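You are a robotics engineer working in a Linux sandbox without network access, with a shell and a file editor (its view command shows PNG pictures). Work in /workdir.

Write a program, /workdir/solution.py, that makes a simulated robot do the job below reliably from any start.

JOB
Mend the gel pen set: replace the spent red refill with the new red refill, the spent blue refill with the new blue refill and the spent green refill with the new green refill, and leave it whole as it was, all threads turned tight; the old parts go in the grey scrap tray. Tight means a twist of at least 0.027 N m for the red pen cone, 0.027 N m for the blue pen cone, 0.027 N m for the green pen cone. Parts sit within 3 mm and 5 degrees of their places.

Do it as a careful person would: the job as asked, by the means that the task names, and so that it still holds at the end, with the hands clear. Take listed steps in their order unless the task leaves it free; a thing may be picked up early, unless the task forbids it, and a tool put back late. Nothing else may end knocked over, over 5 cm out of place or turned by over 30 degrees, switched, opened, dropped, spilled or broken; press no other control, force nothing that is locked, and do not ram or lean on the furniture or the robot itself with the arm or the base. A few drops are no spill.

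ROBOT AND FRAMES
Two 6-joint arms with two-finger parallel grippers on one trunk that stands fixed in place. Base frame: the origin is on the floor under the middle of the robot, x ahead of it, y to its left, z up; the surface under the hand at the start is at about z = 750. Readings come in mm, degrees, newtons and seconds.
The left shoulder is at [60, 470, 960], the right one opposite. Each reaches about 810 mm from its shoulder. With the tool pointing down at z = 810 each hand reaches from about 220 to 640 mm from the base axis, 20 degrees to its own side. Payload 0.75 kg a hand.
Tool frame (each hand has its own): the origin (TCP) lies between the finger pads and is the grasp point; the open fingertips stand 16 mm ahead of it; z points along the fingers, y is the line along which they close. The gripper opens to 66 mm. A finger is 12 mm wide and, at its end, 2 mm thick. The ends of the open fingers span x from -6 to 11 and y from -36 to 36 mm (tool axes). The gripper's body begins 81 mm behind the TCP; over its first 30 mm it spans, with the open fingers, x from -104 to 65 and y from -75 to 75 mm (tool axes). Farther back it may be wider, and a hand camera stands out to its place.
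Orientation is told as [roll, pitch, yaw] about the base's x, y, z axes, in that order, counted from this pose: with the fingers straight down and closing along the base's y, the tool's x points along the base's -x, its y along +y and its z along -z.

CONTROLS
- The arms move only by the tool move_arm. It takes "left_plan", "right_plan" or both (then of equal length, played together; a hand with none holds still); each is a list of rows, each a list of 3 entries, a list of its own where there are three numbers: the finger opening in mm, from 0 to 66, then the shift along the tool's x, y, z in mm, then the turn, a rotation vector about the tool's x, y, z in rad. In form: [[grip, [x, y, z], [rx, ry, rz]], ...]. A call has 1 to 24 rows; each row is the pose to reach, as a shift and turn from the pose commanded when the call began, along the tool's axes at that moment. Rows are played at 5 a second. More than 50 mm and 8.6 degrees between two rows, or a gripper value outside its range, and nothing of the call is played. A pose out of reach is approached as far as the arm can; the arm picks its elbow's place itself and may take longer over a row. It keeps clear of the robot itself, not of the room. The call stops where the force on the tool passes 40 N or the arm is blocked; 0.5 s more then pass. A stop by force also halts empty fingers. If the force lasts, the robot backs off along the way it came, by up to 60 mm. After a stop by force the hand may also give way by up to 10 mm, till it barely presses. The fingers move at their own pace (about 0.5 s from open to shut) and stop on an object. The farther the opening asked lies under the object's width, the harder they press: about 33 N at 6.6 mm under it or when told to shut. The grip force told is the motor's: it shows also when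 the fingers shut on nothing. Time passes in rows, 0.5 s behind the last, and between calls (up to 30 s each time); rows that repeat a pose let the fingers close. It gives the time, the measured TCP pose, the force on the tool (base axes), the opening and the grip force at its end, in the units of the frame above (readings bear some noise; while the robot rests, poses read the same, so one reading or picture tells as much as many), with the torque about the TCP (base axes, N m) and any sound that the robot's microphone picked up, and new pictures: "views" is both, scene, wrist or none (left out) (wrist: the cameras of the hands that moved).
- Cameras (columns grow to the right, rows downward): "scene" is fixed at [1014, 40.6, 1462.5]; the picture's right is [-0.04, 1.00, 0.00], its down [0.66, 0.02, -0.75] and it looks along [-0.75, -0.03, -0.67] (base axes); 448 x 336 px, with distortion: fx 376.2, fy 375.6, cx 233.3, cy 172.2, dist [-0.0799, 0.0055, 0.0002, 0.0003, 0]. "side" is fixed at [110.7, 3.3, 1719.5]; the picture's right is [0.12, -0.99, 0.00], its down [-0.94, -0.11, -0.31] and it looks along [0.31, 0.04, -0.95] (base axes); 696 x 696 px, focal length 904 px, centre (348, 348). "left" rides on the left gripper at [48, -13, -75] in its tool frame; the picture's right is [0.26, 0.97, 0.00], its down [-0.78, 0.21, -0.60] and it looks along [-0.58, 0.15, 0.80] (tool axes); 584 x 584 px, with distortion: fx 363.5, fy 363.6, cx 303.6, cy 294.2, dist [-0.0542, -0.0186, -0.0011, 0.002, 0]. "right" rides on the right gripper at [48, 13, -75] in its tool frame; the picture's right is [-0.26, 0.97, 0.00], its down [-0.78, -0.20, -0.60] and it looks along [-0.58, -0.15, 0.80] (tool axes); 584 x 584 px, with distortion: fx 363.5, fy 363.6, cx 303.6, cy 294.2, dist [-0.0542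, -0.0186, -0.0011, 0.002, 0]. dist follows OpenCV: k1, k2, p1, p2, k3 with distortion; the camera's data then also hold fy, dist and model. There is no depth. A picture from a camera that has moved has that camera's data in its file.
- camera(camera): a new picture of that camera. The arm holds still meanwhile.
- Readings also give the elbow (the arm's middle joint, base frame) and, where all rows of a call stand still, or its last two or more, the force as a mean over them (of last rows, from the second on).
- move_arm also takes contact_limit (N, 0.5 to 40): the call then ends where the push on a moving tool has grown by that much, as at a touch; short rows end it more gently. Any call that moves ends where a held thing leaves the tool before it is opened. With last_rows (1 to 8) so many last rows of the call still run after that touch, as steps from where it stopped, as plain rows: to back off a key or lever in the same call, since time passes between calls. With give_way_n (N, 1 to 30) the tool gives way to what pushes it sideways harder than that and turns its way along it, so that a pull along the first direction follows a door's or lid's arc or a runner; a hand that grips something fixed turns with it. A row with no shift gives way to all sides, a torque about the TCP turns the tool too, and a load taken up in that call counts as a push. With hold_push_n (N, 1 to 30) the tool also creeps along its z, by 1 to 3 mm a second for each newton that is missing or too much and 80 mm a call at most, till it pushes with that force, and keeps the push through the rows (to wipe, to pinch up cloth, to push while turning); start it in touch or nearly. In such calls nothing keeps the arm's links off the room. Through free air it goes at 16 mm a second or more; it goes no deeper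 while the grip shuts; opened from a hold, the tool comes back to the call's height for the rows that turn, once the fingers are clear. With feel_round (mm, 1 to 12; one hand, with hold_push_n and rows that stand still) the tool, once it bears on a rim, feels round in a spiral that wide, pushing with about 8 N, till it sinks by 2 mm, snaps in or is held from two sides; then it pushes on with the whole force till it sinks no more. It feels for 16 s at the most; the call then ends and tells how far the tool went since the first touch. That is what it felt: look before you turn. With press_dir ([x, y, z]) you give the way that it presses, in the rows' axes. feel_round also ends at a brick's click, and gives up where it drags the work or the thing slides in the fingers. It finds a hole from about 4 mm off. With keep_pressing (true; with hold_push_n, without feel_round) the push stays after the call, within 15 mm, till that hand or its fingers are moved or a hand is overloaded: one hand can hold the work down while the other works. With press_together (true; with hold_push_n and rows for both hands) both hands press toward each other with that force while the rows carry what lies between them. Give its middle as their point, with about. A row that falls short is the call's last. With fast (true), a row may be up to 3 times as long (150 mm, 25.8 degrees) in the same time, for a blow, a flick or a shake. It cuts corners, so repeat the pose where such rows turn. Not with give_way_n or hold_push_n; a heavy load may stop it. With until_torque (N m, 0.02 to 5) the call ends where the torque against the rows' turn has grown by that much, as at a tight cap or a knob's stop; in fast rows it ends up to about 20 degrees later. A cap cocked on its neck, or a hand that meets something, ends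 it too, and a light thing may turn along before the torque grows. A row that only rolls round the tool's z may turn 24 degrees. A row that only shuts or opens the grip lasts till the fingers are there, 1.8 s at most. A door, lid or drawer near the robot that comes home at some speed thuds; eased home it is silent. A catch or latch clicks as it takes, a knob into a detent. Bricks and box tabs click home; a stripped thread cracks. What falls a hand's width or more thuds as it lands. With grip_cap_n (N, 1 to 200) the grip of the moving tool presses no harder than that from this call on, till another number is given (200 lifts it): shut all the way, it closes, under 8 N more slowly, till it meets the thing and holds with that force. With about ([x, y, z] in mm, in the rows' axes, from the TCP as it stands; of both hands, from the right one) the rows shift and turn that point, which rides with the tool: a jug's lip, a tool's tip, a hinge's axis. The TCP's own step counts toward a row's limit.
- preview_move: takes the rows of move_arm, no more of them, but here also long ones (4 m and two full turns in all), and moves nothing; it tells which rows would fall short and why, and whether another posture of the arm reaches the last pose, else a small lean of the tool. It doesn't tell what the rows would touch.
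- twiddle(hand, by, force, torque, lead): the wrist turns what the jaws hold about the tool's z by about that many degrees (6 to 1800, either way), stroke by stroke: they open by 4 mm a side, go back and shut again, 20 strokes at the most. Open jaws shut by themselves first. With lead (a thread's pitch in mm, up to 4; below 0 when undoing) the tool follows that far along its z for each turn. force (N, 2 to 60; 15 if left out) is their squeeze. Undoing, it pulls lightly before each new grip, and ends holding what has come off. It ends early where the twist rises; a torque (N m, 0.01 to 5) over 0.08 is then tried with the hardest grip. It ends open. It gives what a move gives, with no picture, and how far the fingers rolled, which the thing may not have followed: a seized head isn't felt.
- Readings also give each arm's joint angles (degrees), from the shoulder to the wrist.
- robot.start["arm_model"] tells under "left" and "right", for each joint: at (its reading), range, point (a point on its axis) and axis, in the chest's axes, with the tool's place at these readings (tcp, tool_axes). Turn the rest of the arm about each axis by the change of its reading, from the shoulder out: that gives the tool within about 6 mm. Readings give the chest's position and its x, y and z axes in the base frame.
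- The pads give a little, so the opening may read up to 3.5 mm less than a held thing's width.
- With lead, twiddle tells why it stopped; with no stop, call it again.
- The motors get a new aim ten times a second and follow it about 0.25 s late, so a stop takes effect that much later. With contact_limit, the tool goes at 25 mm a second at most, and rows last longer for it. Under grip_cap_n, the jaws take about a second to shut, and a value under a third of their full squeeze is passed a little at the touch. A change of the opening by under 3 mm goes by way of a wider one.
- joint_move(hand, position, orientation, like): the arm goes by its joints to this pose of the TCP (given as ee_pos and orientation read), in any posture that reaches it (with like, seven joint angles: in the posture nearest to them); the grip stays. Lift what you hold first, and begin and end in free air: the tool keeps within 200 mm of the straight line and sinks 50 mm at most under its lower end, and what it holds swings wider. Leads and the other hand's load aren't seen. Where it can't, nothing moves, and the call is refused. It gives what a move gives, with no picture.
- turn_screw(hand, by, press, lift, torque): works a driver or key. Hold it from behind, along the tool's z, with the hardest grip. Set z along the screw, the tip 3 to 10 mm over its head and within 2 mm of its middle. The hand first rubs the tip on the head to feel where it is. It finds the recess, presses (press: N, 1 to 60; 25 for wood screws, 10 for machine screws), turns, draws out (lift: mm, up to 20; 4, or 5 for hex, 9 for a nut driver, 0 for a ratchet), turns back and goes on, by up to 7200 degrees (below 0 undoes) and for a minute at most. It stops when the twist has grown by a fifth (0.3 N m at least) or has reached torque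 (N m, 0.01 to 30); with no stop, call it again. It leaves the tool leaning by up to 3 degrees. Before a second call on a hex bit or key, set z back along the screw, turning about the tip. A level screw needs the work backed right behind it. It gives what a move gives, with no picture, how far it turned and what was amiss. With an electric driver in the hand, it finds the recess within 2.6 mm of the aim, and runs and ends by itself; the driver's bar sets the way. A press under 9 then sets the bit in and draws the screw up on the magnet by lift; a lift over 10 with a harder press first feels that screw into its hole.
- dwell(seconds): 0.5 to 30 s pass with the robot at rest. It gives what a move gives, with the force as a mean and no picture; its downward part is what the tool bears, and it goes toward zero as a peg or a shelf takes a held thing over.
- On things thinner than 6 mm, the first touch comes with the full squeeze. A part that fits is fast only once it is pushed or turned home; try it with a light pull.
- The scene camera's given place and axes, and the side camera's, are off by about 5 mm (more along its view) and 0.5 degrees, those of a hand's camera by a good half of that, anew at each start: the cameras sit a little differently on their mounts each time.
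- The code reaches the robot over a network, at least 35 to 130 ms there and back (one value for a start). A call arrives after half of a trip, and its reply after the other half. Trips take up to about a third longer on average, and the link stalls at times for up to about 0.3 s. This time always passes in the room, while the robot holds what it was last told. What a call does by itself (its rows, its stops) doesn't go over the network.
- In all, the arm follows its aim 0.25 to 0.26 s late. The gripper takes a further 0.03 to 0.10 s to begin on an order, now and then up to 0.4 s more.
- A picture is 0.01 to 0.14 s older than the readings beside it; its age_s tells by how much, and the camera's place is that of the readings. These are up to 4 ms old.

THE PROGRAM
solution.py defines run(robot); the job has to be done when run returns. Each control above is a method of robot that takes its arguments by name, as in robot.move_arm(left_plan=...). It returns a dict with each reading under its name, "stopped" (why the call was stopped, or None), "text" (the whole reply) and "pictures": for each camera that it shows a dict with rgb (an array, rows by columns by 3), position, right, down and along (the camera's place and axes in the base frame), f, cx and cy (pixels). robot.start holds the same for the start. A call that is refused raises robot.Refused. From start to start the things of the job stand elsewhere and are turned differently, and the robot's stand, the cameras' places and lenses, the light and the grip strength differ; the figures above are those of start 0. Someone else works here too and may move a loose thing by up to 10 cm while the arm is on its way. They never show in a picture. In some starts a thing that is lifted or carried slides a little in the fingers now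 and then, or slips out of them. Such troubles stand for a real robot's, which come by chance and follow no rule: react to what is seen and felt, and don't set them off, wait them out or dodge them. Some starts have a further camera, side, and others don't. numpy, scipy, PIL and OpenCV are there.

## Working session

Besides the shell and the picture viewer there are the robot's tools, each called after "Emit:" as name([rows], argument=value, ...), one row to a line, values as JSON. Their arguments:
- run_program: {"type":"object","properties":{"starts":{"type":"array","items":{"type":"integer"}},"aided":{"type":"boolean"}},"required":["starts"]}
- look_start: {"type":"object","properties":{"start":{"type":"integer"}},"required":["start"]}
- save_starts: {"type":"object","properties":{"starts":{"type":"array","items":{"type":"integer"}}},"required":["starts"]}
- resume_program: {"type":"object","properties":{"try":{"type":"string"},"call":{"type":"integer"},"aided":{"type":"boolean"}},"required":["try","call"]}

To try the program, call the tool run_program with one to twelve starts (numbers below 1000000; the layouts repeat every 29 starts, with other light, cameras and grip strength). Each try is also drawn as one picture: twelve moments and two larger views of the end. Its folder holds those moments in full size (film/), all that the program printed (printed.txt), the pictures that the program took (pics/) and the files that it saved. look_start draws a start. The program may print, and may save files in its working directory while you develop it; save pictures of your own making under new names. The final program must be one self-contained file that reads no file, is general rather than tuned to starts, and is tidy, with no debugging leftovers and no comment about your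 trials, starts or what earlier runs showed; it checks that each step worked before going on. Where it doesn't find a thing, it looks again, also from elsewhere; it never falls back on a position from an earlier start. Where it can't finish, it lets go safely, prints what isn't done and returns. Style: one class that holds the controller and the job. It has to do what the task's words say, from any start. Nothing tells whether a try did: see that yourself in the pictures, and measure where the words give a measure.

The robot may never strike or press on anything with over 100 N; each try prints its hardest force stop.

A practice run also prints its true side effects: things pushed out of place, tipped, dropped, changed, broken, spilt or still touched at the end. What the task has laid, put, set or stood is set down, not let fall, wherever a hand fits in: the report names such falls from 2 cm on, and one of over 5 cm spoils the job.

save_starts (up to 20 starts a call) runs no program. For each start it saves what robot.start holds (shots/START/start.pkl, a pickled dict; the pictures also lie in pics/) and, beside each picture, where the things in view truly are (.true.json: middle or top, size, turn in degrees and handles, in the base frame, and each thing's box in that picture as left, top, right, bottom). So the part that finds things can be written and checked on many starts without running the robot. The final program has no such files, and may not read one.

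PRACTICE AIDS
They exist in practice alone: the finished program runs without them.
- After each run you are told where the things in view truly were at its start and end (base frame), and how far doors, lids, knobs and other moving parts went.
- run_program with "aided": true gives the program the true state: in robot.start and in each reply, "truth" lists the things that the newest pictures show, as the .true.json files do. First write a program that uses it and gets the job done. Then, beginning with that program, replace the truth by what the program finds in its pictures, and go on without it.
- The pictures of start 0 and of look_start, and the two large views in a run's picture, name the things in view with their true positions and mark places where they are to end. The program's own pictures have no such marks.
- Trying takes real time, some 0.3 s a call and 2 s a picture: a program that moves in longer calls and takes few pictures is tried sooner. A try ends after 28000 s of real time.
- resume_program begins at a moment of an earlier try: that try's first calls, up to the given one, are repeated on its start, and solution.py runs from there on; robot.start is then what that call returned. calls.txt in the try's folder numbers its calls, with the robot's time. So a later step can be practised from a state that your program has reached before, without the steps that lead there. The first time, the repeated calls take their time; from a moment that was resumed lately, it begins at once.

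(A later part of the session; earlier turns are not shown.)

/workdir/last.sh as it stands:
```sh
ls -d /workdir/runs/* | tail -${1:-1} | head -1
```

```bash
cd /workdir && cat job.py
```

```text
from core import *

SIDE = {"left": 1, "right": -1}
PADS = np.array([3.0, 0, 11.0])
TIPS = np.array([2.0, 0, 14.0])
PINCH = np.array([4.0, 0, 12.0])
UPRIGHT = tool_axes(92)
WOUND = tool_axes(92, 0, 300)
HOLDING = tool_axes(45, 82)
TRAVEL = 950.0
TWIST_GRIP = 22
TIGHTENING_GRIP = 18


class Job(Core):
    # looking
    def look(self, hands, names):
        if self.standing:
            self.assume(self.standing, 0 * EZ, EZ, BOARD, 0.3)
        for name in names:
            if self.nodes[name]["parent"] in HANDS:
                self.may_have_slid(name, 0.3, 0.6)
        return self.fit([(self.view(h), list(names) + ([h] if self.arm[h]["width"] > 60 else [])) for h in hands])

    def expect(self, hands, name, others=(), least=8):
        """Look, and insist that a thing is seen where it is thought to be."""
        if self.look(hands, [name] + [other for other in others if other != name])[name] < least:
            raise Trouble(f"the {name} is not where it was")

    def landmarks(self):
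        pens = [c for c in COLOURS if self.nodes[c + " barrel"]["parent"] == "stand"]
        return ["stand"] + [c + " barrel" for c in pens] + [c + " cap" for c in pens if self.nodes[c + " cap"]["parent"] == c + " barrel"]

    def hole(self, colour):
        R, p = self.pose("stand")
        return p + R[:, 1] * HOLE[colour]

    def overlook(self, hand, place, attempt=0):
        """A picture of the bench round a place from high up; each attempt takes it from elsewhere."""
        aside, back = ((50, 120), (-10, 150), (130, 150), (50, 60))[attempt % 4]
        p = np.array([np.clip(place[0] - back, 260, 400), np.clip(place[1] * SIDE[hand] + aside, -60, 360) * SIDE[hand], 1040])
        R, at = self.pose(hand)
        if at[2] < TRAVEL:
            self.move(hand, R, np.r_[at[:2], TRAVEL + 20])
        self.swing(hand, tool_axes(-SIDE[hand] * 10, 20), p)
        return self.view(hand)

    def find_stand(self, hand, near, moved):
        for attempt in range(4):
            view = self.overlook(hand, near, attempt)
            score, place, yaw = self.seek_stand(view)
            if score < 0.2:
                continue
            R, p = turn(EZ * yaw), np.r_[place, STAND]
            if moved:
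                self.add("stand", None, R, p, self.spread([30, 30, 0.2], [0, 0, 5]))
            points = np.array([[0, y, 55.0] for y in HOLE.values()])
            self.sighted(view, "stand", points, p + points @ R.T)
            if sum(self.fit([(view, self.landmarks())]).values()) > 60:
                self.fit([(view, [hand])])
                return view
        raise Trouble("the pen stand is not found")

    def find_part(self, name, near, view=None):
        """Find a refill in its block, or a cap or cone that stands on the board."""
        for attempt in range(4):
            view = view if view and not attempt else self.overlook("left", near, attempt)
            scores = self.seek_part(view, name)
            for _ in range(3):
                score, place = peak(scores)
                if score < 0.12:
                    break
                self.add(name, None, np.eye(3), np.r_[place, BOARD], self.spread([2.5, 2.5, 0.2], [0.5, 0.5, 0]))
                if self.fit([(view, [name])])[name] >= (22 if name.endswith("refill") else 12):
                    return
                scores[np.linalg.norm(GRID - place, axis=2) < 25] = 0
        raise Trouble(f"the {name} is not found")

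    def find_tray(self, near):
        for attempt in range(4):
            score, place, yaw = self.seek_tray(self.overlook("right", near, attempt))
            if score > 0.15:
                return self.add("tray", None, turn(EZ * yaw), np.r_[place, BOARD + 4], self.spread(0, 0))
        raise Trouble("the scrap tray is not found")

    def survey(self):
        scene = self.view("scene", self.robot.start)
        score, place, yaw = self.seek_stand(scene)
        known = score > 0.2
        self.add("stand", None, turn(EZ * yaw), np.r_[place if known else GRID.mean((0, 1)), STAND], self.spread([10, 10, 0.2], [0, 0, 2]))
        for c in COLOURS:
            self.add(c + " barrel", "stand", np.eye(3), np.array([0, HOLE[c], -37.0]), self.spread([0.2, 0.2, 0.1], [0.3, 0.3, 0]))
            for kind, z in (("cap", 111), ("cone", 113), ("spent", 8)):
                self.add(f"{c} {kind}", c + " barrel", np.eye(3), z * EZ, self.spread(0.1, 0))
        view = self.find_stand("left", self.point("stand", 0) + 60 * EY, not known)
        for c in COLOURS:
            self.find_part(c + " refill", self.point("stand", 0) + 150 * EY, view)
        self.rest("left")
        self.find_stand("right", self.point("stand", 0), False)
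        self.find_tray(self.seek_tray(scene)[1])
        self.work = self.clear_spot([330, 70], 35)

    def clear_spot(self, wish, room):
        """The place on the board nearest to a wish that has room round it."""
        free = GRID[..., 0] > 260
        for name, node in self.nodes.items():
            if node["parent"] is None and name not in HANDS and not name.endswith("camera"):
                R, p = self.pose(name)
                half = {"stand": (32, 115), "tray": (90, 45)}.get(name, (22, 22) if name.endswith("refill") else (6, 6))
                free &= np.linalg.norm((np.abs((GRID - p[:2]) @ R[:2, :2]) - half).clip(0), axis=2) > room
        return np.r_[peak(np.where(free, -np.linalg.norm(GRID - wish, axis=2), -np.inf))[1], BOARD]

    # handling
    def rest(self, hand):
        R, p = self.pose(hand)
        if p[2] < TRAVEL - 10:
            self.move(hand, R, np.r_[p[:2], TRAVEL])
        self.swing(hand, UPRIGHT if hand == "left" else tool_axes(40, 20), np.array([300.0, SIDE[hand] * 260.0, 1010.0]))

    def fingers(self, hand, opening, **options):
        """Take the load off the arm, then move the fingers."""
        self.play(hand, [self.relax(hand)] * 3, [self.arm[hand]["grip"]] * 2 + [opening], **options)

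    def holds(self, hand, name):
        low, high = WIDTH[name.split()[1]]
        return low < self.arm[hand]["width"] < high

    def take(self, hand, name, height, force=200):
        """Shut the fingers on a part at a height along it; from now on it rides with the hand."""
        opening = self.arm[hand]["grip"]
        self.fingers(hand, 0, grip_cap_n=force)
        if not self.holds(hand, name):
            self.fingers(hand, opening)
            raise Trouble(f"the fingers missed the {name}")
        R, p = self.relative(name, hand)
        at = (p + R[:, 2] * height) * [1, 0, 1]
        R = turn(np.cross(R[:, 2], unit(R[:, 2] * [1, 0, 1]))) @ R
        self.add(name, hand, R, at - R[:, 2] * height, self.spread(0.3, [0.4, 0.4, 0]))
        self.may_have_slid(name, 1.0, 1.0)

    def check_held(self, hand, name, hands=None, others=()):
        if not self.holds(hand, name):
            raise Trouble(f"the {name} has left the fingers")
        self.may_have_slid(name, 1.0, 1.0)
        self.expect(hands or [hand], name, others, 4)

    def carrying(self, hand, name, R, foot, axis=EZ):
        """The tool pose near the axes R that puts a held part's foot at a place and its axis along a direction."""
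        Rp, pp = self.relative(name, hand)
        for _ in range(2):
            R = turn(np.cross((R @ Rp)[:, 2], axis)) @ R
        return R, foot - R @ pp

    def seat(self, hand, name, axes, goal, z, hands, others, tolerance, depth, force=2.5):
        """Lead the foot of a held part into or over an opening, which lies at z along the node goal, or in the stand."""
        def mouth():
            return self.hole(name.split()[0]) if goal == "stand" else self.point(goal, z)

        for attempt in range(12):
            R, p = self.carrying(hand, name, axes, mouth() + 5 * EZ, self.pose(goal)[0][:, 2])
            self.move(hand, R, p + 5 * EZ, p, step=5)
            aside = turn(EZ * 2.4 * attempt) @ EX * tolerance * min(attempt // 3, 2)
            for ease in (1.0, 1.4):
                self.expect(hands, name, [goal] + others, 6)
                foot = self.relative(name, hand)[1]
                if not self.steer(hand, foot, mouth() + aside, (tolerance * ease, tolerance * ease, 2.0), above=4.5):
                    break
            height = self.point(name, 0)[2] - mouth()[2]
            if self.sink(hand, foot, height + depth, force) > height + 2.6:
                return
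            if not self.holds(hand, name):
                break
        raise Trouble(f"the {name} does not go into place")

    # the barrel, in the right hand
    def level(self, p):
        """Axes of the right tool for gripping an upright thing at p from the side."""
        return tool_axes(azimuth_of(p - SHOULDER["right"]) - 23, 82)

    def grip_barrel(self, colour):
        barrel = colour + " barrel"
        R = self.level(self.point(barrel, 82))
        back = unit(R[:, 2] * [-1, -1, 0])
        self.swing("right", R, self.point(barrel, 82) + back * 70 + 110 * EZ, grip=26)
        self.move("right", R, self.point(barrel, 92) + back * 70, self.point(barrel, 92) + back * 45)
        self.loosen("stand", self.spread([1.5, 1.5, 0], [0, 0, 0.5]))
        self.expect(["right"], barrel, self.landmarks())
        self.move("right", R, self.point(barrel, 82) - R @ PADS, step=15)
        self.expect(["right"], barrel, self.landmarks())
        self.steer("right", PADS, self.point(barrel, 82), (1.2, 0.9, 1.5))
        self.take("right", barrel, 82)

    def to_work(self, colour):
        barrel = colour + " barrel"
        R, p = self.pose("right")
        self.move("right", R, p + 50 * EZ, step=12)
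        self.move("right", R, p + 50 * EZ - 75 * EX)
        R, p = self.carrying("right", barrel, HOLDING, self.work)
        self.move("right", R, p + 55 * EZ, p + 12 * EZ)
        self.check_held("right", barrel)
        self.stand_firm(colour)

    def stand_firm(self, colour):
        barrel = colour + " barrel"
        if not self.set_down("right", *self.carrying("right", barrel, HOLDING, self.work)):
            raise Trouble(f"the {barrel} does not reach the board")
        self.may_have_slid(barrel, 0.3, 0.3)
        self.standing = barrel

    def put_back(self, colour):
        barrel, hole = colour + " barrel", self.hole(colour)
        R, p = self.pose("right")
        self.standing = None
        self.move("right", R, p + 62 * EZ)
        R, p = self.carrying("right", barrel, self.level(hole), hole)
        self.move("right", R, p + 18 * EZ - 75 * EX, p + 18 * EZ)
        self.swing("left", tool_axes(-60, 25), hole + [-45, 105, 150], grip=66)
        self.loosen("stand", self.spread([1.5, 1.5, 0], [0, 0, 0.5]))
        self.check_held("right", barrel, HANDS, self.landmarks())
        self.seat("right", barrel, self.level(hole), "stand", 0, ["left"], self.landmarks(), 0.8, 6)
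        self.expect(["left"], barrel, self.landmarks())
        R, p = self.carrying("right", barrel, self.level(hole), self.hole(colour) - 37 * EZ)
        self.set_down("right", R, p)
        if self.point(barrel, 0)[2] > STAND - 31:
            raise Trouble(f"the {barrel} sticks in its hole")
        self.fingers("right", 20)
        self.add(barrel, "stand", np.eye(3), np.array([0, HOLE[colour], -37.0]), self.spread([0.7, 0.7, 0.1], [1.0, 1.0, 0]))
        self.expect(HANDS, barrel, self.landmarks())

    def draw_spent(self, colour):
        barrel, spent = colour + " barrel", colour + " spent"
        R = self.level(self.point(barrel, 0))
        self.move("right", R, self.point(spent, 120) - R @ PINCH, step=15)
        self.expect(HANDS, barrel, self.landmarks() + [spent])
        self.steer("right", PINCH, self.point(spent, 120), (1.5, 1.0, 1.0))
        self.take("right", spent, 120)
        R, p = self.pose("right")
        self.move("right", R, p + 20 * EZ, step=5)
        self.move("right", R, p + 135 * EZ, step=12)
        self.expect(["left"], barrel, self.landmarks())
        self.move("right", R, p + 155 * EZ, p + 155 * EZ - 70 * EX)

    def scrap(self, colour):
        spent = colour + " spent"
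        self.find_tray(self.point("tray", 0))
        Rt, pt = self.pose("tray")
        along = Rt[:, 0] * np.sign(Rt[:, 0] @ (pt - SHOULDER["right"]))
        foot = pt - 64 * along + Rt[:, 1] * HOLE[colour] * 0.18 + 11 * EZ
        R, p = self.carrying("right", spent, tool_axes(azimuth_of(along)), foot, along)
        self.swing("right", R, p + 180 * EZ)
        self.move("right", R, p + 30 * EZ)
        self.move("right", R, p, step=10)
        if not self.holds("right", spent):
            raise Trouble(f"the {spent} refill has left the fingers")
        self.fingers("right", 14)
        self.attach(spent, "tray", self.spread(0, 0))
        self.move("right", R, p + 180 * EZ)

    # cap, cone and new refill, in the left hand
    def come_over(self, R, name, height, others):
        """Bring the open left fingertips from above round an upright part, to a height along it."""
        self.expect(["left"], name, others)
        self.move("left", R, self.point(name, height + 16) - R @ TIPS, self.point(name, height + 2) - R @ TIPS, step=12)
        self.expect(HANDS if others else ["left"], name, others)
        self.steer("left", TIPS, self.point(name, height), (0.9, 1.0, 1.3))

    def travel(self, place, grip=None):
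        """Bring the left hand high over a place."""
        R, p = self.pose("left")
        if p[2] < TRAVEL - 10:
            self.move("left", R, np.r_[p[:2], TRAVEL])
        self.swing("left", UPRIGHT, np.r_[place[:2], TRAVEL], grip=grip)

    def park(self, name, wish):
        spot = self.clear_spot(wish, 32)
        self.travel(spot)
        R, p = self.carrying("left", name, UPRIGHT, spot)
        self.move("left", R, p + 18 * EZ)
        self.check_held("left", name)
        R, p = self.carrying("left", name, UPRIGHT, spot)
        if not self.set_down("left", R, p):
            raise Trouble(f"the {name} does not reach the board")
        self.add(name, None, np.eye(3), np.r_[self.pose(name)[1][:2], BOARD], self.spread([1.5, 1.5, 0.3], 0))
        self.fingers("left", 22)
        self.move("left", R, p + 40 * EZ)
        self.expect(["left"], name)

    def pick(self, name, height, force):
        """Take a part that stands on the board."""
        self.travel(self.point(name, 0), 22)
        self.move("left", UPRIGHT, self.point(name, height + 50) - UPRIGHT @ TIPS)
        self.loosen(name, self.spread([1.5, 1.5, 0], 0))
        self.come_over(UPRIGHT, name, height, [])
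        self.take("left", name, height, force)
        R, p = self.pose("left")
        self.move("left", R, p + 20 * EZ, step=8)

    def bring_over(self, name, barrel, height):
        self.travel(self.point(barrel, 0))
        R, p = self.carrying("left", name, UPRIGHT, self.point(barrel, height + 6), self.pose(barrel)[0][:, 2])
        self.move("left", R, p, step=8)
        self.check_held("left", name, HANDS, [barrel])
        self.steer("left", self.relative(name, "left")[1], self.point(barrel, height), (1.0, 1.0, 2.5))

    def roll(self, degrees, grip, rise=0.0, **options):
        """Move the left fingers, then roll the wrist about the line through the fingertips' grip point."""
        arm = self.arm["left"]
        path = [self.relax("left")] * 2 if grip != arm["grip"] else [arm["aim"]]
        R0, p0, _ = forward("left", path[0])
        n = int(np.ceil(abs(degrees) / 23))
        for k in np.arange(1, n + 1) / n:
            R = R0 @ turn(np.radians(degrees) * k * EZ)
            path.append(inverse("left", R, p0 + (R0 - R) @ TIPS + rise * k * EZ, path[-1]))
        self.play("left", path[1:] if grip == arm["grip"] else path, grip if grip == arm["grip"] else [arm["grip"]] + [grip] * (n + 1), **options)

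    def uncap(self, colour):
        barrel, cap = colour + " barrel", colour + " cap"
        self.travel(self.point(cap, 0), 22)
        self.come_over(UPRIGHT, cap, 22, [barrel])
        self.take("left", cap, 22)
        R, p = self.pose("left")
        self.standing = None
        self.move("left", R, p + 42 * EZ, step=6, learn=False)
        self.check_held("left", cap, HANDS, [barrel, colour + " cone"])
        if self.relative(cap, barrel)[1][2] < 130:
            raise Trouble(f"the {cap} does not come off")
        self.park(cap, [285, 225])
        self.stand_firm(colour)

    def uncone(self, colour):
        barrel, cone = colour + " barrel", colour + " cone"
        self.travel(self.point(cone, 0), 22)
        self.move("left", UPRIGHT, self.point(cone, 50))
        self.expect(["left"], cone, [barrel])
        self.roll(300, 22)
        self.come_over(WOUND, cone, 6.0, [barrel])
        for stroke in range(3):
            self.roll(-300, 0, 1.2, grip_cap_n=TWIST_GRIP)
            if not self.holds("left", cone):
                raise Trouble(f"the fingers missed the {cone}")
            self.add(cone, barrel, np.eye(3), min(114.25 + 1.25 * stroke, 116.3) * EZ, self.spread([0.1, 0.1, 0.6], 0))
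            if stroke < 2:
                self.roll(300, 23)
                self.expect(["left"], cone, [barrel])
                self.steer("left", TIPS, self.point(cone, 6))
        self.expect(HANDS, cone, [barrel])
        self.take("left", cone, 6, TWIST_GRIP)
        R, p = self.pose("left")
        self.move("left", R, p + 28 * EZ, step=6, learn=False)
        self.check_held("left", cone, HANDS, [barrel])
        if self.relative(cone, barrel)[1][2] < 130:
            raise Trouble(f"the {cone} does not come off")
        self.park(cone, [285, 175])

    def fetch_refill(self, colour):
        refill = colour + " refill"
        block = [c + " refill" for c in COLOURS if self.nodes[c + " refill"]["parent"] is None]
        R = tool_axes(azimuth_of(self.point(refill, 0) - SHOULDER["left"]), 13)
        self.swing("left", R, self.point(refill, 185) - R @ PINCH, grip=18)
        self.loosen(refill, self.spread([1.5, 1.5, 0], 0))
        self.expect(["left"], refill, block, 15)
        self.move("left", R, self.point(refill, 135) - R @ PINCH)
        self.expect(["left"], refill, block, 15)
        self.move("left", R, self.point(refill, 109.5) - R @ PINCH, step=10)
        self.expect(["left"], refill, least=15)
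        self.steer("left", PINCH, self.point(refill, 109))
        self.take("left", refill, 109)
        R, p = self.pose("left")
        self.move("left", R, p + 45 * EZ, step=10)
        self.move("left", R, p + 145 * EZ)
        self.check_held("left", refill)

    def insert(self, colour):
        refill, barrel = colour + " refill", colour + " barrel"
        axes = tool_axes(azimuth_of(self.work - SHOULDER["left"]), 13)
        self.move("left", *self.carrying("left", refill, axes, self.point(barrel, 142)))
        self.check_held("left", refill, HANDS, [barrel])
        self.seat("left", refill, axes, barrel, 121, HANDS, [], 0.5, 4.5)
        for height in (60, 20):
            self.expect(HANDS, barrel, [refill] * (height > 20))
            R, p = self.carrying("left", refill, axes, self.point(barrel, height), self.pose(barrel)[0][:, 2])
            self.move("left", R, p, step=8, learn=False)
        self.fingers("left", 16)
        self.add(refill, barrel, np.eye(3), 8 * EZ, self.spread([0.3, 0.3, 0.5], 0))
        self.move("left", R, p + 45 * EZ, step=12)
        self.expect(HANDS, refill, [barrel], 6)

    def screw_on(self, colour):
        barrel, cone = colour + " barrel", colour + " cone"
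        self.pick(cone, 5.5, TWIST_GRIP)
        self.bring_over(cone, barrel, 140)
        self.seat("left", cone, UPRIGHT, barrel, 121, HANDS, [], 0.7, 7, 4.0)
        efforts = []
        for stroke in range(5):
            for step in range(1, 8):
                self.roll(44, 0, -0.18 * (stroke < 3), grip_cap_n=TIGHTENING_GRIP)
                efforts.append(self.effort())
                twist = np.mean(efforts[-3:], 0) - np.mean(efforts[:10], 0)
                tight = len(efforts) > 17 and twist[1] > 0.3
                if tight:
                    break
            self.add(cone, barrel, np.eye(3), max(114.75 - 1.25 * stroke, 113) * EZ, self.spread([0.1, 0.1, 0.6], 0))
            self.roll(-44 * step, 23)
            self.expect(HANDS, cone, [barrel])
            if tight:
                print("twist", twist, np.round(np.array(efforts).T, 2).tolist())
                return
            self.steer("left", TIPS, self.point(cone, 5.5))
        print("twist", twist, np.round(np.array(efforts).T, 2).tolist())
        raise Trouble(f"the {cone} does not get tight")

    def effort(self):
        arm = self.arm["left"]
        return -arm["torque"] @ forward("left", arm["q"])[0][:, 2] / 1000, np.degrees(arm["aim"] - arm["q"])[5]

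    def cap_on(self, colour):
        barrel, cap = colour + " barrel", colour + " cap"
        self.travel(self.point(cap, 0))
        self.stand_firm(colour)
        self.pick(cap, 22, 200)
        self.bring_over(cap, barrel, 136)
        self.seat("left", cap, UPRIGHT, barrel, 122, HANDS, [], 0.7, 4, 9.0)
        R, p = self.carrying("left", cap, UPRIGHT, self.point(barrel, 111), self.pose(barrel)[0][:, 2])
        if self.set_down("left", R, p, 20.0, until="snap") != "snap":
            raise Trouble(f"the {cap} does not snap on")
        self.fingers("left", 22)
        self.add(cap, barrel, np.eye(3), 111 * EZ, self.spread([0.1, 0.1, 0.3], 0))
        self.move("left", UPRIGHT, self.point(cap, 80))
        self.expect(["left"], cap, [barrel])

    def withdraw(self):
        R, p = self.pose("right")
        back = unit(R[:, 2] * [-1, -1, 0])
        self.move("right", R, p + 4 * EZ + 25 * back, p + 20 * EZ + 55 * back, p + 110 * EZ + 70 * back)
        self.rest("left")

    def mend(self, colour):
        self.grip_barrel(colour)
        self.to_work(colour)
        self.uncap(colour)
        self.uncone(colour)
        self.rest("left")
        self.put_back(colour)
        self.draw_spent(colour)
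        self.rest("left")
        self.scrap(colour)
        self.grip_barrel(colour)
        self.to_work(colour)
        self.fetch_refill(colour)
        self.insert(colour)
        self.screw_on(colour)
        self.cap_on(colour)
        self.rest("left")
        self.put_back(colour)
        self.withdraw()
```

```bash
cd /workdir && cat dbg.py full.py why.sh lg.sh yaws.py errs.py u.py; nproc; free -g
```

```text
import numpy as np, cv2, pickle, time, sys
from PIL import Image
from core import *
np.set_printoptions(precision=2,suppress=True,linewidth=220)
LOG=open('log.txt','w',buffering=1) if '/runs/' in __import__('os').getcwd() else sys.stdout
def log(*a): print(*a,file=LOG)
def node_of(k):
    w=k.split()
    return w[1]+' spent' if w[0]=='spent' else w[1]+' refill' if w[0]=='new' else 'tray' if 'tray' in k else 'stand' if k=='pen stand' else k.replace(' pen','')
SAVE=True
def overlay(s,view):
    im=cv2.resize(np.clip(view['rgb']*1.4,0,255).astype(np.uint8),None,fx=2,fy=2,interpolation=cv2.INTER_CUBIC)
    for v,name,(rows,off,found,nrm,u),dil in s.seen:
        if v is view:
            for uu,o,f,n in zip(u,off,found,nrm):
                cv2.circle(im,tuple(np.int32(uu*2+1)),1,(255,255,0) if f and abs(o-dil)<1 else (0,255,255),-1)
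                if f and abs(o-dil)>=1: cv2.circle(im,tuple(np.int32((uu+o*n)*2+1)),1,(255,0,255),-1)
    return Image.fromarray(im)
def summary(s):
    return ' '.join(f"{v['camera'][0].upper()}:{name[0]+name.split()[-1][:4] if ' ' in name else name[:4]} {int((m[2]&(abs(m[1]-dil)<1)).sum())}/{len(m[1])}" for v,name,m,dil in s.seen if len(m[1])>3)
class Counter:
    def __init__(s,r): s.r=r; s.n=0; s.start=r.start; s.Refused=r.Refused
    def __getattr__(s,k):
        def f(**a):
            out=getattr(s.r,k)(**a); s.n+=1; return out
        return f
class Dbg:
    nfit=0
    def mark(s,label):
        log('MARK',label,'call',s.robot.n)
        d={k:v for k,v in s.__dict__.items() if k not in('robot','seen')}; d['reply']={k:v for k,v in s.reply.items() if k!='pictures'}
        pickle.dump((d,s.robot.n),open(f'state_{label}.pkl','wb'))
    @classmethod
    def resume(c,robot,run,label):
        s=c.__new__(c); d,n=pickle.load(open(f'/workdir/runs/{run}/state_{label}.pkl','rb')); s.__dict__.update(d); s.robot=Counter(robot); s.robot.n=n; return s
    def fit(s,sights):
        s.nfit+=1
        if SAVE: pickle.dump(({k:v for k,v in s.__dict__.items() if k not in('robot','seen','reply')},[({**v,'rgb':v['rgb'].astype(np.uint8)},n) for v,n in sights],s.reply.get('truth')),open(f'fit{s.nfit:03d}.pkl','wb'))
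        a=super().fit(sights)
        for view,_ in sights: overlay(s,view).save(f"fit{s.nfit:03d}_{view['camera'].split()[0]}.jpg",quality=85)
        log(f'  fit{s.nfit:03d}',summary(s))
        s.tr(*[k for k in s.__dict__.get('focus',[]) if node_of(k) in a] or ['-'])
        return a
    def tr(s,*keys):
        for t in s.reply.get('truth') or []:
            if any(k in t['name'] for k in keys):
                n=node_of(t['name']); e=''
                if n in s.nodes:
                    R,p=s.pose(n); e=f"est mid {(p+R[:,2]*dict(barrel=60.5,cone=9.7,cap=18.5,spent=64,refill=64).get(n.split()[-1],0)).round(1)} tilt {np.degrees(R[:2,2]).round(1)}"
                log('     TRUE',n,t.get('centre',t.get('top')),'y',t['yaw'],'t',t.get('tilt'),e)
    def show(s,h,tag=''):
        a=s.arm[h];r=s.reply;R,p=s.pose(h)
        log(f"{s.robot.n:3d} {tag:7s}{h[0]} t{r['t']:6.1f} p",p.round(1),'lag',np.degrees(a['aim']-a['q']).round(1),'F',a['force'],'T',r[h+'_ft_torque'],'B %.1f'%s.bearing(h),'w',a['width'],r.get(h+'_grip_force'),(r['stopped'] or '')[:70],
              {k:v for k,v in r.items() if k.replace('left_','').replace('right_','') not in ('t','ee_pos','orientation','force','ft_torque','width','grip_force','joint angles','elbow','chest position','chest axes','stopped','text','pictures','truth','mean force') and 'allow' not in k and 'stop' not in k} or '')
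    def play(s,h,*a,**k):
        r=super().play(h,*a,**k); f=sys._getframe(1)
        while f.f_code.co_name in('follow',): f=f.f_back
        s.show(h,f.f_code.co_name); return r
    def steer(s,h,local,goal,*a,**k):
        r=super().steer(h,local,goal,*a,**k); R,p=s.pose(h); log('    miss',(goal-p-R@local).round(1),'tilt',np.degrees(R[:2,2]).round(1),'steps',r); return r

STEPS='survey grip_barrel to_work uncap uncone put_back draw_spent scrap fetch_refill insert screw_on cap_on withdraw'.split()
def marked(cls):
    for n in STEPS:
        def f(s,*a,n=n,**k):
            log('==',n,*a); r=getattr(super(cls,s),n)(*a,**k); s.nmark=s.__dict__.get('nmark',0)+1; s.mark(f'{s.nmark:02d}_{n}'); return r
        setattr(cls,n,f)
    return cls
import sys; sys.path.insert(0,'/workdir')
from dbg import *
from job import *
import traceback
@marked
class X(Dbg,Job): pass
def run(robot):
    s=X(Counter(robot)); s.standing=None
    try:
        s.survey()
        for c in COLOURS:
            s.focus=[f'{c} pen barrel',f'{c} pen cap',f'{c} pen cone',f'new {c} refill',f'spent {c} refill']
            s.mend(c)
    except Exception:
        log(traceback.format_exc()); s.mark('failed')
        for c in HANDS+('scene',): s.view(c)
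for d in /workdir/runs/$1_*; do echo "$(basename $d): $(grep -h '^==' $d/log.txt | tail -1) | $(grep -h 'Trouble:\|Error\|Refused\|TROUBLE' $d/log.txt | tr '\n' ';' | cut -c1-600)"; done
sed -e 's/  */ /g' -e 's/\[ /[/g' -e 's/ \]/]/g' -e 's/TRUE //' -e 's/\.0\([],]\)/\1/g' -e 's/\.0 / /g' ${1:-$(/workdir/last.sh)}/log.txt | sed -e "${3:-s/lag \[[^]]*\] //}" | cut -c1-${2:-230}
import re,glob,sys
for d in sorted(glob.glob(f'runs/{sys.argv[1]}_*')):
    step=None; out={}
    cur={}
    for l in open(d+'/log.txt'):
        if l.startswith('=='): step=l[3:].strip(); cur={}; continue
        if not step or step.split()[0] not in sys.argv[2:]: continue
        o=out.setdefault(step,[])
        m=re.match(r'\s+TRUE \w+ (barrel|cone) \[.*?\] y (\S+) t (\S+)',l)
        if m:
            cur[m[1]]=(float(m[2]),float(m[3]))
            if m[1]=='cone' and 'barrel' in cur:
                e=('L',cur['barrel'],cur['cone'])
                if o and o[-1][0]=='L': o[-1]=e
                else: o.append(e)
        if ' roll ' in l:
            w=float(re.search(r' w (\S+) (\S+)',l)[1]); f=float(re.search(r' w (\S+) (\S+)',l)[2])
            if w<14:
                if o and o[-1][0]=='R': o[-1]=('R',o[-1][1]+1,w,f)
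                else: o.append(('R',1,w,f))
    for k,o in out.items():
        txt='';last=None;tot=0
        for e in o:
            if e[0]=='R': txt+=f' |{e[1]}x w{e[2]} {e[3]:.0f}N| '
            else:
                rel=e[2][0]-e[1][0]
                if last is not None:
                    dd=((rel-last[0])*(1 if 'unc' in k else -1)+40)%360-40; tot+=dd
                    txt+=f'{tot:.0f} (b{e[1][0]-last[1]:+.0f} t{e[1][1]:.0f})'
                last=(rel,e[1][0])
        print(d[9:],k[:3],k.split()[1][0],txt)
import re,glob,sys,numpy as np
for d in sorted(glob.glob(f'runs/{sys.argv[1]}_*')):
    out=[];step='';seen=set()
    for l in open(d+'/log.txt'):
        if l.startswith('=='): step=l.split()[1][:6]
        m=re.match(r'\s+fit(\d+)',l)
        if m: fit=m[1]
        m=re.match(r'\s+TRUE (\w+ \w+) \[(.*?)\] y (\S+) t (\S+) est mid \[(.*?)\] tilt \[(.*?)\]',l)
        if m:
            t=np.array(m[2].split(','),float); e=np.array(m[5].split(),float); tt=float(m[4]); et=np.hypot(*map(float,m[6].split()))
            if (abs(t[2]-e[2])>float(sys.argv[2]) or abs(tt-et)>float(sys.argv[3])) and (step,m[1]) not in seen:
                seen.add((step,m[1])); out.append(f"{fit} {step} {m[1][0]}{m[1].split()[1][:4]} dz{t[2]-e[2]:+.1f} t{tt:.0f}/{et:.0f}")
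    print(d[9:],'; '.join(out))
import pickle,glob,sys
from job import *
from dbg import *
def load(f):
    d,sights,truth=pickle.load(open(f,'rb')); s=Job.__new__(Job); s.__dict__.update(d)
    return s,[({**v,'rgb':v['rgb'].astype(np.float32)},n) for v,n in sights],truth
if __name__=='__main__':
  for k in range(47,53):
    s,sights,truth=load(f'runs/031_start23/fit{k:03d}.pkl')
    def line(): 
        R,p,J=s.locate('left'); Jp=J[:3]-skew(p)@J[3:]
        return f"hand {p.round(1)} sd {np.sqrt(np.diag(Jp@s.cov@Jp.T)).round(1)} cone rel {s.nodes['red cone']['p'].round(1)} in barrel {s.relative('red cone','red barrel')[1].round(1)} cam {s.nodes['left camera']['p'].round(1)}"
    print(k,'pre ',line()); s.fit(sights); print(k,'post',line(),summary(s))
2
               total        used        free      shared  buff/cache   available
Mem:               3           0           3           0           0           3
Swap:              0           0           0
```

```bash
cd /workdir && sed -n 290,345p core.py; cat solution.py; ls runs | tail -30; du -sh runs; df -h /workdir | tail -1
```

```text
        self.shift_state({key: dict(node) for key, node in self.nodes.items()}, gain * (value - direction @ at))
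        self.cov = self.cov - np.outer(gain, row @ self.cov)

    def sighted(self, view, name, points, places):
        """Take in that a view shows points of a node where it would show these places."""
        R, p = self.pose(view["camera"])
        for local, ray in zip(points, (places - p) @ R):
            for side in (EX, EY):
                R, p = self.pose(view["camera"])
                normal = R @ unit(np.cross(ray, side))
                self.assume(name, local, normal, normal @ p, 2.5, view["camera"])

    def may_have_slid(self, name, mm, degrees):
        """Allow for a held part's sliding and pivoting between the pads."""
        node = self.nodes[name]
        ways = np.array([np.r_[EX * mm, 0 * EX], np.r_[EZ * mm, 0 * EX], np.r_[np.cross(EY, node["p"] - 10 * EZ), EY] * np.radians(degrees)])
        ways = np.c_[ways[:, :3] @ node["R"], ways[:, 3:] @ node["R"]]
        self.cov[node["at"], node["at"]] += ways.T @ ways

    def outline(self, name, eye):
        """(colour, samples) of the outline of a node, in its own frame, for a camera at eye."""
        if name in HANDS:
            return [(None, finger_outline(self.arm[name]["width"]))]
        if name == "stand":
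            return [(c, rim(eye - y * EY, 0, 12.8, 0, 28) + np.r_[y * EY, np.zeros(6)]) for c, y in HOLE.items()]
        (colour, kind), parent = name.split(), self.nodes[name]["parent"]
        if kind == "barrel":
            rows = [sides(eye, 80.6, 5.37, 110.7, 5.37, 10), rim(eye, 80.6, 5.37, -1, 7), rim(eye, 110.7, 5.37, 1, 7)]
            if parent != "stand":
                rows += [sides(eye, 1, 4.6, 7, 4.6, 4), rim(eye, 0, 4.6, -1, 7)]
        elif kind == "refill" and parent == colour + " barrel":
            rows = [sides(eye, 22, 2.45, 66, 2.45, 10), sides(eye, 113.5, 1.7, 117, 1.7, 3), rim(eye, 19.2, 2.45, -1, 7)]
        elif kind == "refill":
            low = 40 if parent is None else 19.2
            rows = [sides(eye, low + 2, 2.45, 110, 2.45, 20), sides(eye, 113, 1.7, 117, 1.7, 2), rim(eye, 117.5, 1.7, 1, 3), rim(eye, low, 2.45, -1, 7)]
        elif kind == "spent":
            rows = [sides(eye, 113, 1.7, 117, 1.7, 3), rim(eye, 117.5, 1.7, 1, 3)]
        elif kind == "cap":
            rows = [sides(eye, 31, 5.7, 36, 5.7, 4), rim(eye, 31, 5.7, -1, 7), rim(eye, 37, 5.2, 1, 9, True)]
        elif kind == "cone":
            rows = [sides(eye, 0.5, 4.8, 7, 4.8, 5), sides(eye, 9, 4.45, 18.5, 1.9, 7), rim(eye, 0, 4.8, -1, 13, parent in HANDS), rim(eye, 19.4, 1.65, 1, 5, True)]
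        return [(colour, np.vstack(rows))]

    def hidden(self, eye, points):
        """Which points lie behind a finger as seen from eye."""
        behind = np.zeros(len(points), bool)
        for hand in HANDS:
            R, p = self.pose(hand)
            for side in (1, -1):
                axes = R * [1, side, 1]
                start = FINGER[:, :3] @ ((eye - p) @ axes - EY * self.arm[hand]["width"] / 2) + FINGER[:, 3] - 0.3
                rate = (points - eye) @ axes @ FINGER[:, :3].T + 1e-9
                behind |= np.where(rate < 0, -start / rate, 0).max(1) < np.where(rate > 0, -start / rate, 1).min(1).clip(max=1)
        return behind

    def measure(self, view, name, limit):
import sys; sys.path.insert(0,'/workdir')
from dbg import *
from job import *
import traceback
@marked
class X(Dbg,Job): pass
def run(robot):
    s=X(Counter(robot)); s.standing=None; self=s; c='red'
    s.focus=[f'{c} pen barrel',f'{c} pen cap',f'{c} pen cone']
    try:
        s.survey(); s.grip_barrel(c); s.to_work(c); s.uncap(c)
        barrel,cone='red barrel','red cone'
        self.travel(self.point(cone, 0), 22)
        self.move("left", UPRIGHT, self.point(cone, 50))
        self.expect(["left"], cone, [barrel])
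        self.roll(160, 22)
        self.come_over(tool_axes(92,0,160), cone, 6.0, [barrel])
        a=s.arm['left']; q0=a['q'][5]; rho=lambda: np.degrees(a['q'][5]-q0)
        for g,thr in ((18,.02),(18,.03),(24,.02),(24,.03),(24,.04),(30,.03),(18,.02),(24,.025)):
            s.roll(-150,0,.6,grip_cap_n=g); r0=rho()
            s.roll(210,0,-.6,until_torque=thr); st=bool(s.reply['stopped']); r1=rho(); e1=s.effort()
            txt=s.reply['stopped']
            s.roll(max(60-r1,23),0); e2=s.effort(); es=[]
            for _ in range(3): s.read(s.robot.dwell(seconds=.5)); es.append(s.effort()[0])
            log('TRIAL',g,thr,'from %.0f stop %s at %.0f'%(r0,st,r1),np.round(e1,2),'then',np.round(e2,2),np.round(es,3),a['width'],txt)
            s.roll(-rho(),23)
            self.expect(['left'], cone, [barrel])
            self.steer("left", TIPS, self.point(cone, 6))
        log(s.reply['text']); log(s.robot.dwell(seconds=.5)['text'])
    except Exception:
        log(traceback.format_exc()); s.mark('failed')
028_start1
028_start15
028_start2
028_start20
028_start23
028_start7
029_start1
029_start15
029_start2
029_start20
029_start23
029_start7
030_start1
030_start20
030_start7
031_start1
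031_start10
031_start15
031_start2
031_start20
031_start23
031_start3
031_start4
031_start5
031_start6
031_start8
031_start9
032_start23
032_start6
032_start8
4.2G	runs
/dev/vda        252G  5.7G   76G   7% /
```

View /workdir/start0/pics/000_side.png

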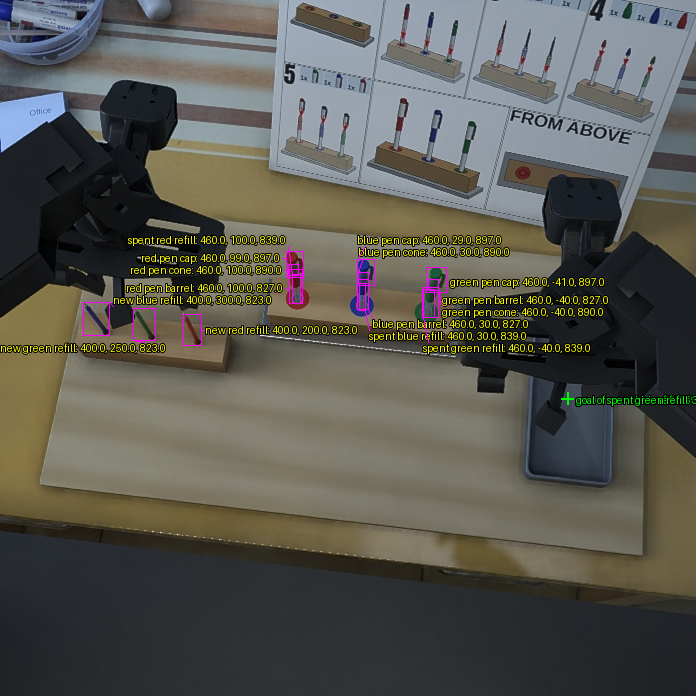

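```bash
cd /workdir && sed -n 345,372p core.py; awk '/^== put_back/{n++} n==1' runs/031_start1/log.txt | awk '/^== draw_spent/{exit} {print}' > /tmp/a.txt; mkdir -p /tmp/x; cp /tmp/a.txt /tmp/x/log.txt; ./lg.sh /tmp/x 170 's/lag \[[^]]*\] //;s/ T \[[^]]*\]//;/refill/d;/spent/d;/ cone /d;/ cap /d'
```

```text
    def measure(self, view, name, limit):
        """Compare one node's outline with a picture: state rows, offsets in pixels, which were found, normals, pixels."""
        (Rc, pc, Jc), (R, p, J) = self.locate(view["camera"]), self.locate(name)
        out = [(np.zeros((0, len(self.cov))), np.zeros(0), np.zeros(0, bool), np.zeros((0, 2)), np.zeros((0, 2)))]
        for colour, samples in self.outline(name, R.T @ (pc - p)):
            world = samples[:, :3] @ R.T + p
            X, M = (world - pc) @ Rc, R.T @ Rc
            u = pixels(view, X)
            keep = (X[:, 2] > 20) & (np.abs(X[:, :2]).max(1) < 1.1 * X[:, 2]) & (u > 4).all(1) & (u < np.array(view["rgb"].shape[1::-1]) - 5).all(1)
            if colour:
                keep &= ~self.hidden(pc, world)
            if not keep.any():
                continue
            world, X, u, samples = world[keep], X[keep], u[keep], samples[keep]
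            along, outward = (pixels(view, X + 0.05 * samples[:, k:k + 3] @ M) - u for k in (3, 6))
            normal = np.c_[along[:, 1], -along[:, 0]]
            normal *= (np.sign((normal * outward).sum(1)) / np.linalg.norm(normal, axis=1).clip(1e-9))[:, None]
            g = np.stack([((pixels(view, X + 0.01 * e) - u) * normal).sum(1) * 100 for e in Rc], 1)
            rows = np.c_[g, np.cross(world, g)] @ (J - Jc)
            reach = np.minimum(3 * np.sqrt(((rows @ self.cov) * rows).sum(1).clip(0)) + 3, limit)
            out.append((rows, *find_edges(view, u, normal, colour, reach), normal, u))
        return [np.concatenate(part) for part in zip(*out)]

    def fit(self, sights):
        """Refine the estimate from (view, names) pairs; tell for each view and name how many outline samples agree.

        Each outline may also seem a little swollen and shifted in its picture."""
        prior, n = {name: dict(node) for name, node in self.nodes.items()}, len(self.cov)
== put_back red
 84 move r t 99.4 p [326.4 66.2 905.8] F [2.5 7.9 -6.4] B -5.2 w 10.3 28 
 85 move r t 101.3 p [458.6 -7.5 909.2] F [-4.4 -6.7 3.2] B 2.7 w 10.3 27.8 
 87 swing l t 107.6 p [420. 107.7 950.5] F [-5.6 6.1 0.] B -0.4 w 65.7 0.1 
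 fit025 L:rbarr 34/37 L:stan 63/66 L:bbarr 8/8 L:bcap 7/7 L:gcap 20/20 L:left 53/68 R:rbarr 16/23
 red barrel [464, -4, 884] y -86 t 2 est mid [466.2 -1.4 885.4] tilt [0.7 -0.6]
 90 move r t 109.3 p [453.7 1.1 895.2] F [-2.9 -4. 3.6] B 2.7 w 10.3 28.7 
 fit026 L:rbarr 27/38 L:stan 51/56 L:stan 51/56 L:bcap 24/24 L:gcap 24/24 L:left 47/68
 red barrel [458, 2, 869] y -85 t 1 est mid [460.5 6.1 870.9] tilt [-0.2 -0.8]
 92 move r t 110.3 p [455.9 -1.2 894.2] F [2.5 3.7 -0.8] B -0.5 w 10.3 27.9 
 miss [-0.4 -1.5 -4.8] tilt [50.9 25.9] steps 1
 fit027 L:rbarr 26/38 L:stan 51/56 L:stan 51/56 L:bcap 24/24 L:gcap 24/24 L:left 52/68
 red barrel [461, -1, 868] y -84 t 1 est mid [463.2 3. 869.4] tilt [-0.3 -0.9]
 miss [-0.5 -1.6 -4.8] tilt [50.9 25.9] steps 0
 94 sink r t 111.2 p [455.9 -1.9 891.5] F [-2.9 -3. 2.5] B 2.1 w 10.3 27.9 
 95 sink r t 111.9 p [455.3 -1.5 890.3] F [-3.9 -5.7 4.8] B 4.2 w 10.3 27.9 
 96 sink r t 112.7 p [455.3 -1.4 890.2] F [-2. -4.2 4.6] B 4 w 10.3 28.3 
 97 sink r t 113.4 p [454.8 -1.4 885.8] F [-3. -4.1 4.] B 3.3 w 10.3 28.1 
 98 sink r t 114.2 p [454.3 -1.5 883.5] F [-3.6 -4.4 2.6] B 2.3 w 10.3 28 
 fit028 L:rbarr 22/38 L:stan 38/41 L:gbarr 12/16 L:bcap 23/24 L:gcap 24/24 L:left 39/68
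 red barrel [460, -1, 857] y -84 t 1 est mid [460.9 3.4 858.9] tilt [0.1 -0.4]
100 move r t 115.9 p [454.1 -0.2 856.] F [-4.1 -5.6 4.4] B 2.7 w 10.3 28.1 
101 move r t 116.7 p [454.8 0.1 854.] F [-4.4 -5.5 4.9] B 3.3 w 10.3 28 
102 move r t 117.4 p [455. 0.8 853.6] F [-4.6 -5.7 8.5] B 6.7 w 10.3 27.7 
103 fingersr t 119.1 p [455.6 1.3 854.1] F [-1.6 -3. 1.9] B 1.1 w 19.9 0 
 fit029 L:rbarr 19/28 L:stan 25/28 L:bbarr 26/28 L:gbarr 30/34 L:bcap 23/24 L:gcap 24/24 L:left 46/68 R:rbarr 29/34 R:stan 13/28 R:bbarr 0/9
 red barrel [461, 0, 827] y -84 t 0 est mid [463.8 2.6 827.5] tilt [0.1 -0.2]
MARK 06_put_back call 105
```

```bash
cd /workdir && cat > stats.py <<'E'
import re,glob,sys,collections
# per step: calls, sim time and pecks
for d in sorted(glob.glob(f'runs/{sys.argv[1]}_*')):
    step=None; out=[]; pk=0; last=''
    for l in open(d+'/log.txt'):
        if l.startswith('=='):
            if step and pk: out.append(f'{step}{pk}')
            step=l.split()[1][:3]; pk=0
        m=re.match(r'\s*\d+ (\w+)',l)
        if m:
            if m[1].startswith('sink') and not last.startswith('sink'): pk+=1
            last=m[1]
    if step and pk: out.append(f'{step}{pk}')
    print(d[9:],' '.join(out))
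E
python3 stats.py 031; ./why.sh 031
```

```text
start1 put1 ins1 scr1 cap1 put1 put1 ins1 scr1 cap2 put1 put1 ins1 scr1 cap1 put1
start10 put7 ins1 scr1 cap1 put3 put5 ins1 scr3 cap1 put2 put2 ins1 scr1 cap1 put2
start15 
start2 put4 ins1 scr1 cap1 put1
start20 put1 ins1 scr1 cap1 put2 put2 ins2 scr1 cap1 put1 put2 ins1 scr2 cap1 put1
start23 put1 ins1 scr11
start3 put1 ins1 scr1 cap1 put2 put1 ins1 scr2 cap1 put1 put1 ins1 scr1 cap1 put1
start4 put1 ins1 scr1 cap1 put1
start5 put2 ins2 scr1 cap1 put1 put2 ins1 scr1 cap1 put1 put1 ins1 scr1 cap1 put1
start6 put4 ins1 scr1 cap1 put2 put1 ins3 scr1
start8 
start9 put1
031_start1: == withdraw | 
031_start10: == withdraw | 
031_start15: == to_work red | core.Trouble: the red barrel is not where it was;
031_start2: == put_back red | core.Trouble: the red barrel sticks in its hole;
031_start20: == withdraw | 
031_start23: == cap_on red | core.Trouble: the red barrel does not reach the board;
031_start3: == withdraw | 
031_start4: == put_back red | core.Trouble: the red barrel sticks in its hole;
031_start5: == withdraw | 
031_start6: == screw_on blue | core.Trouble: the blue cone is not where it was;
031_start8: == uncone red | core.Trouble: the fingers missed the red cone;
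031_start9: == draw_spent red | core.Trouble: the fingers missed the red spent;
```

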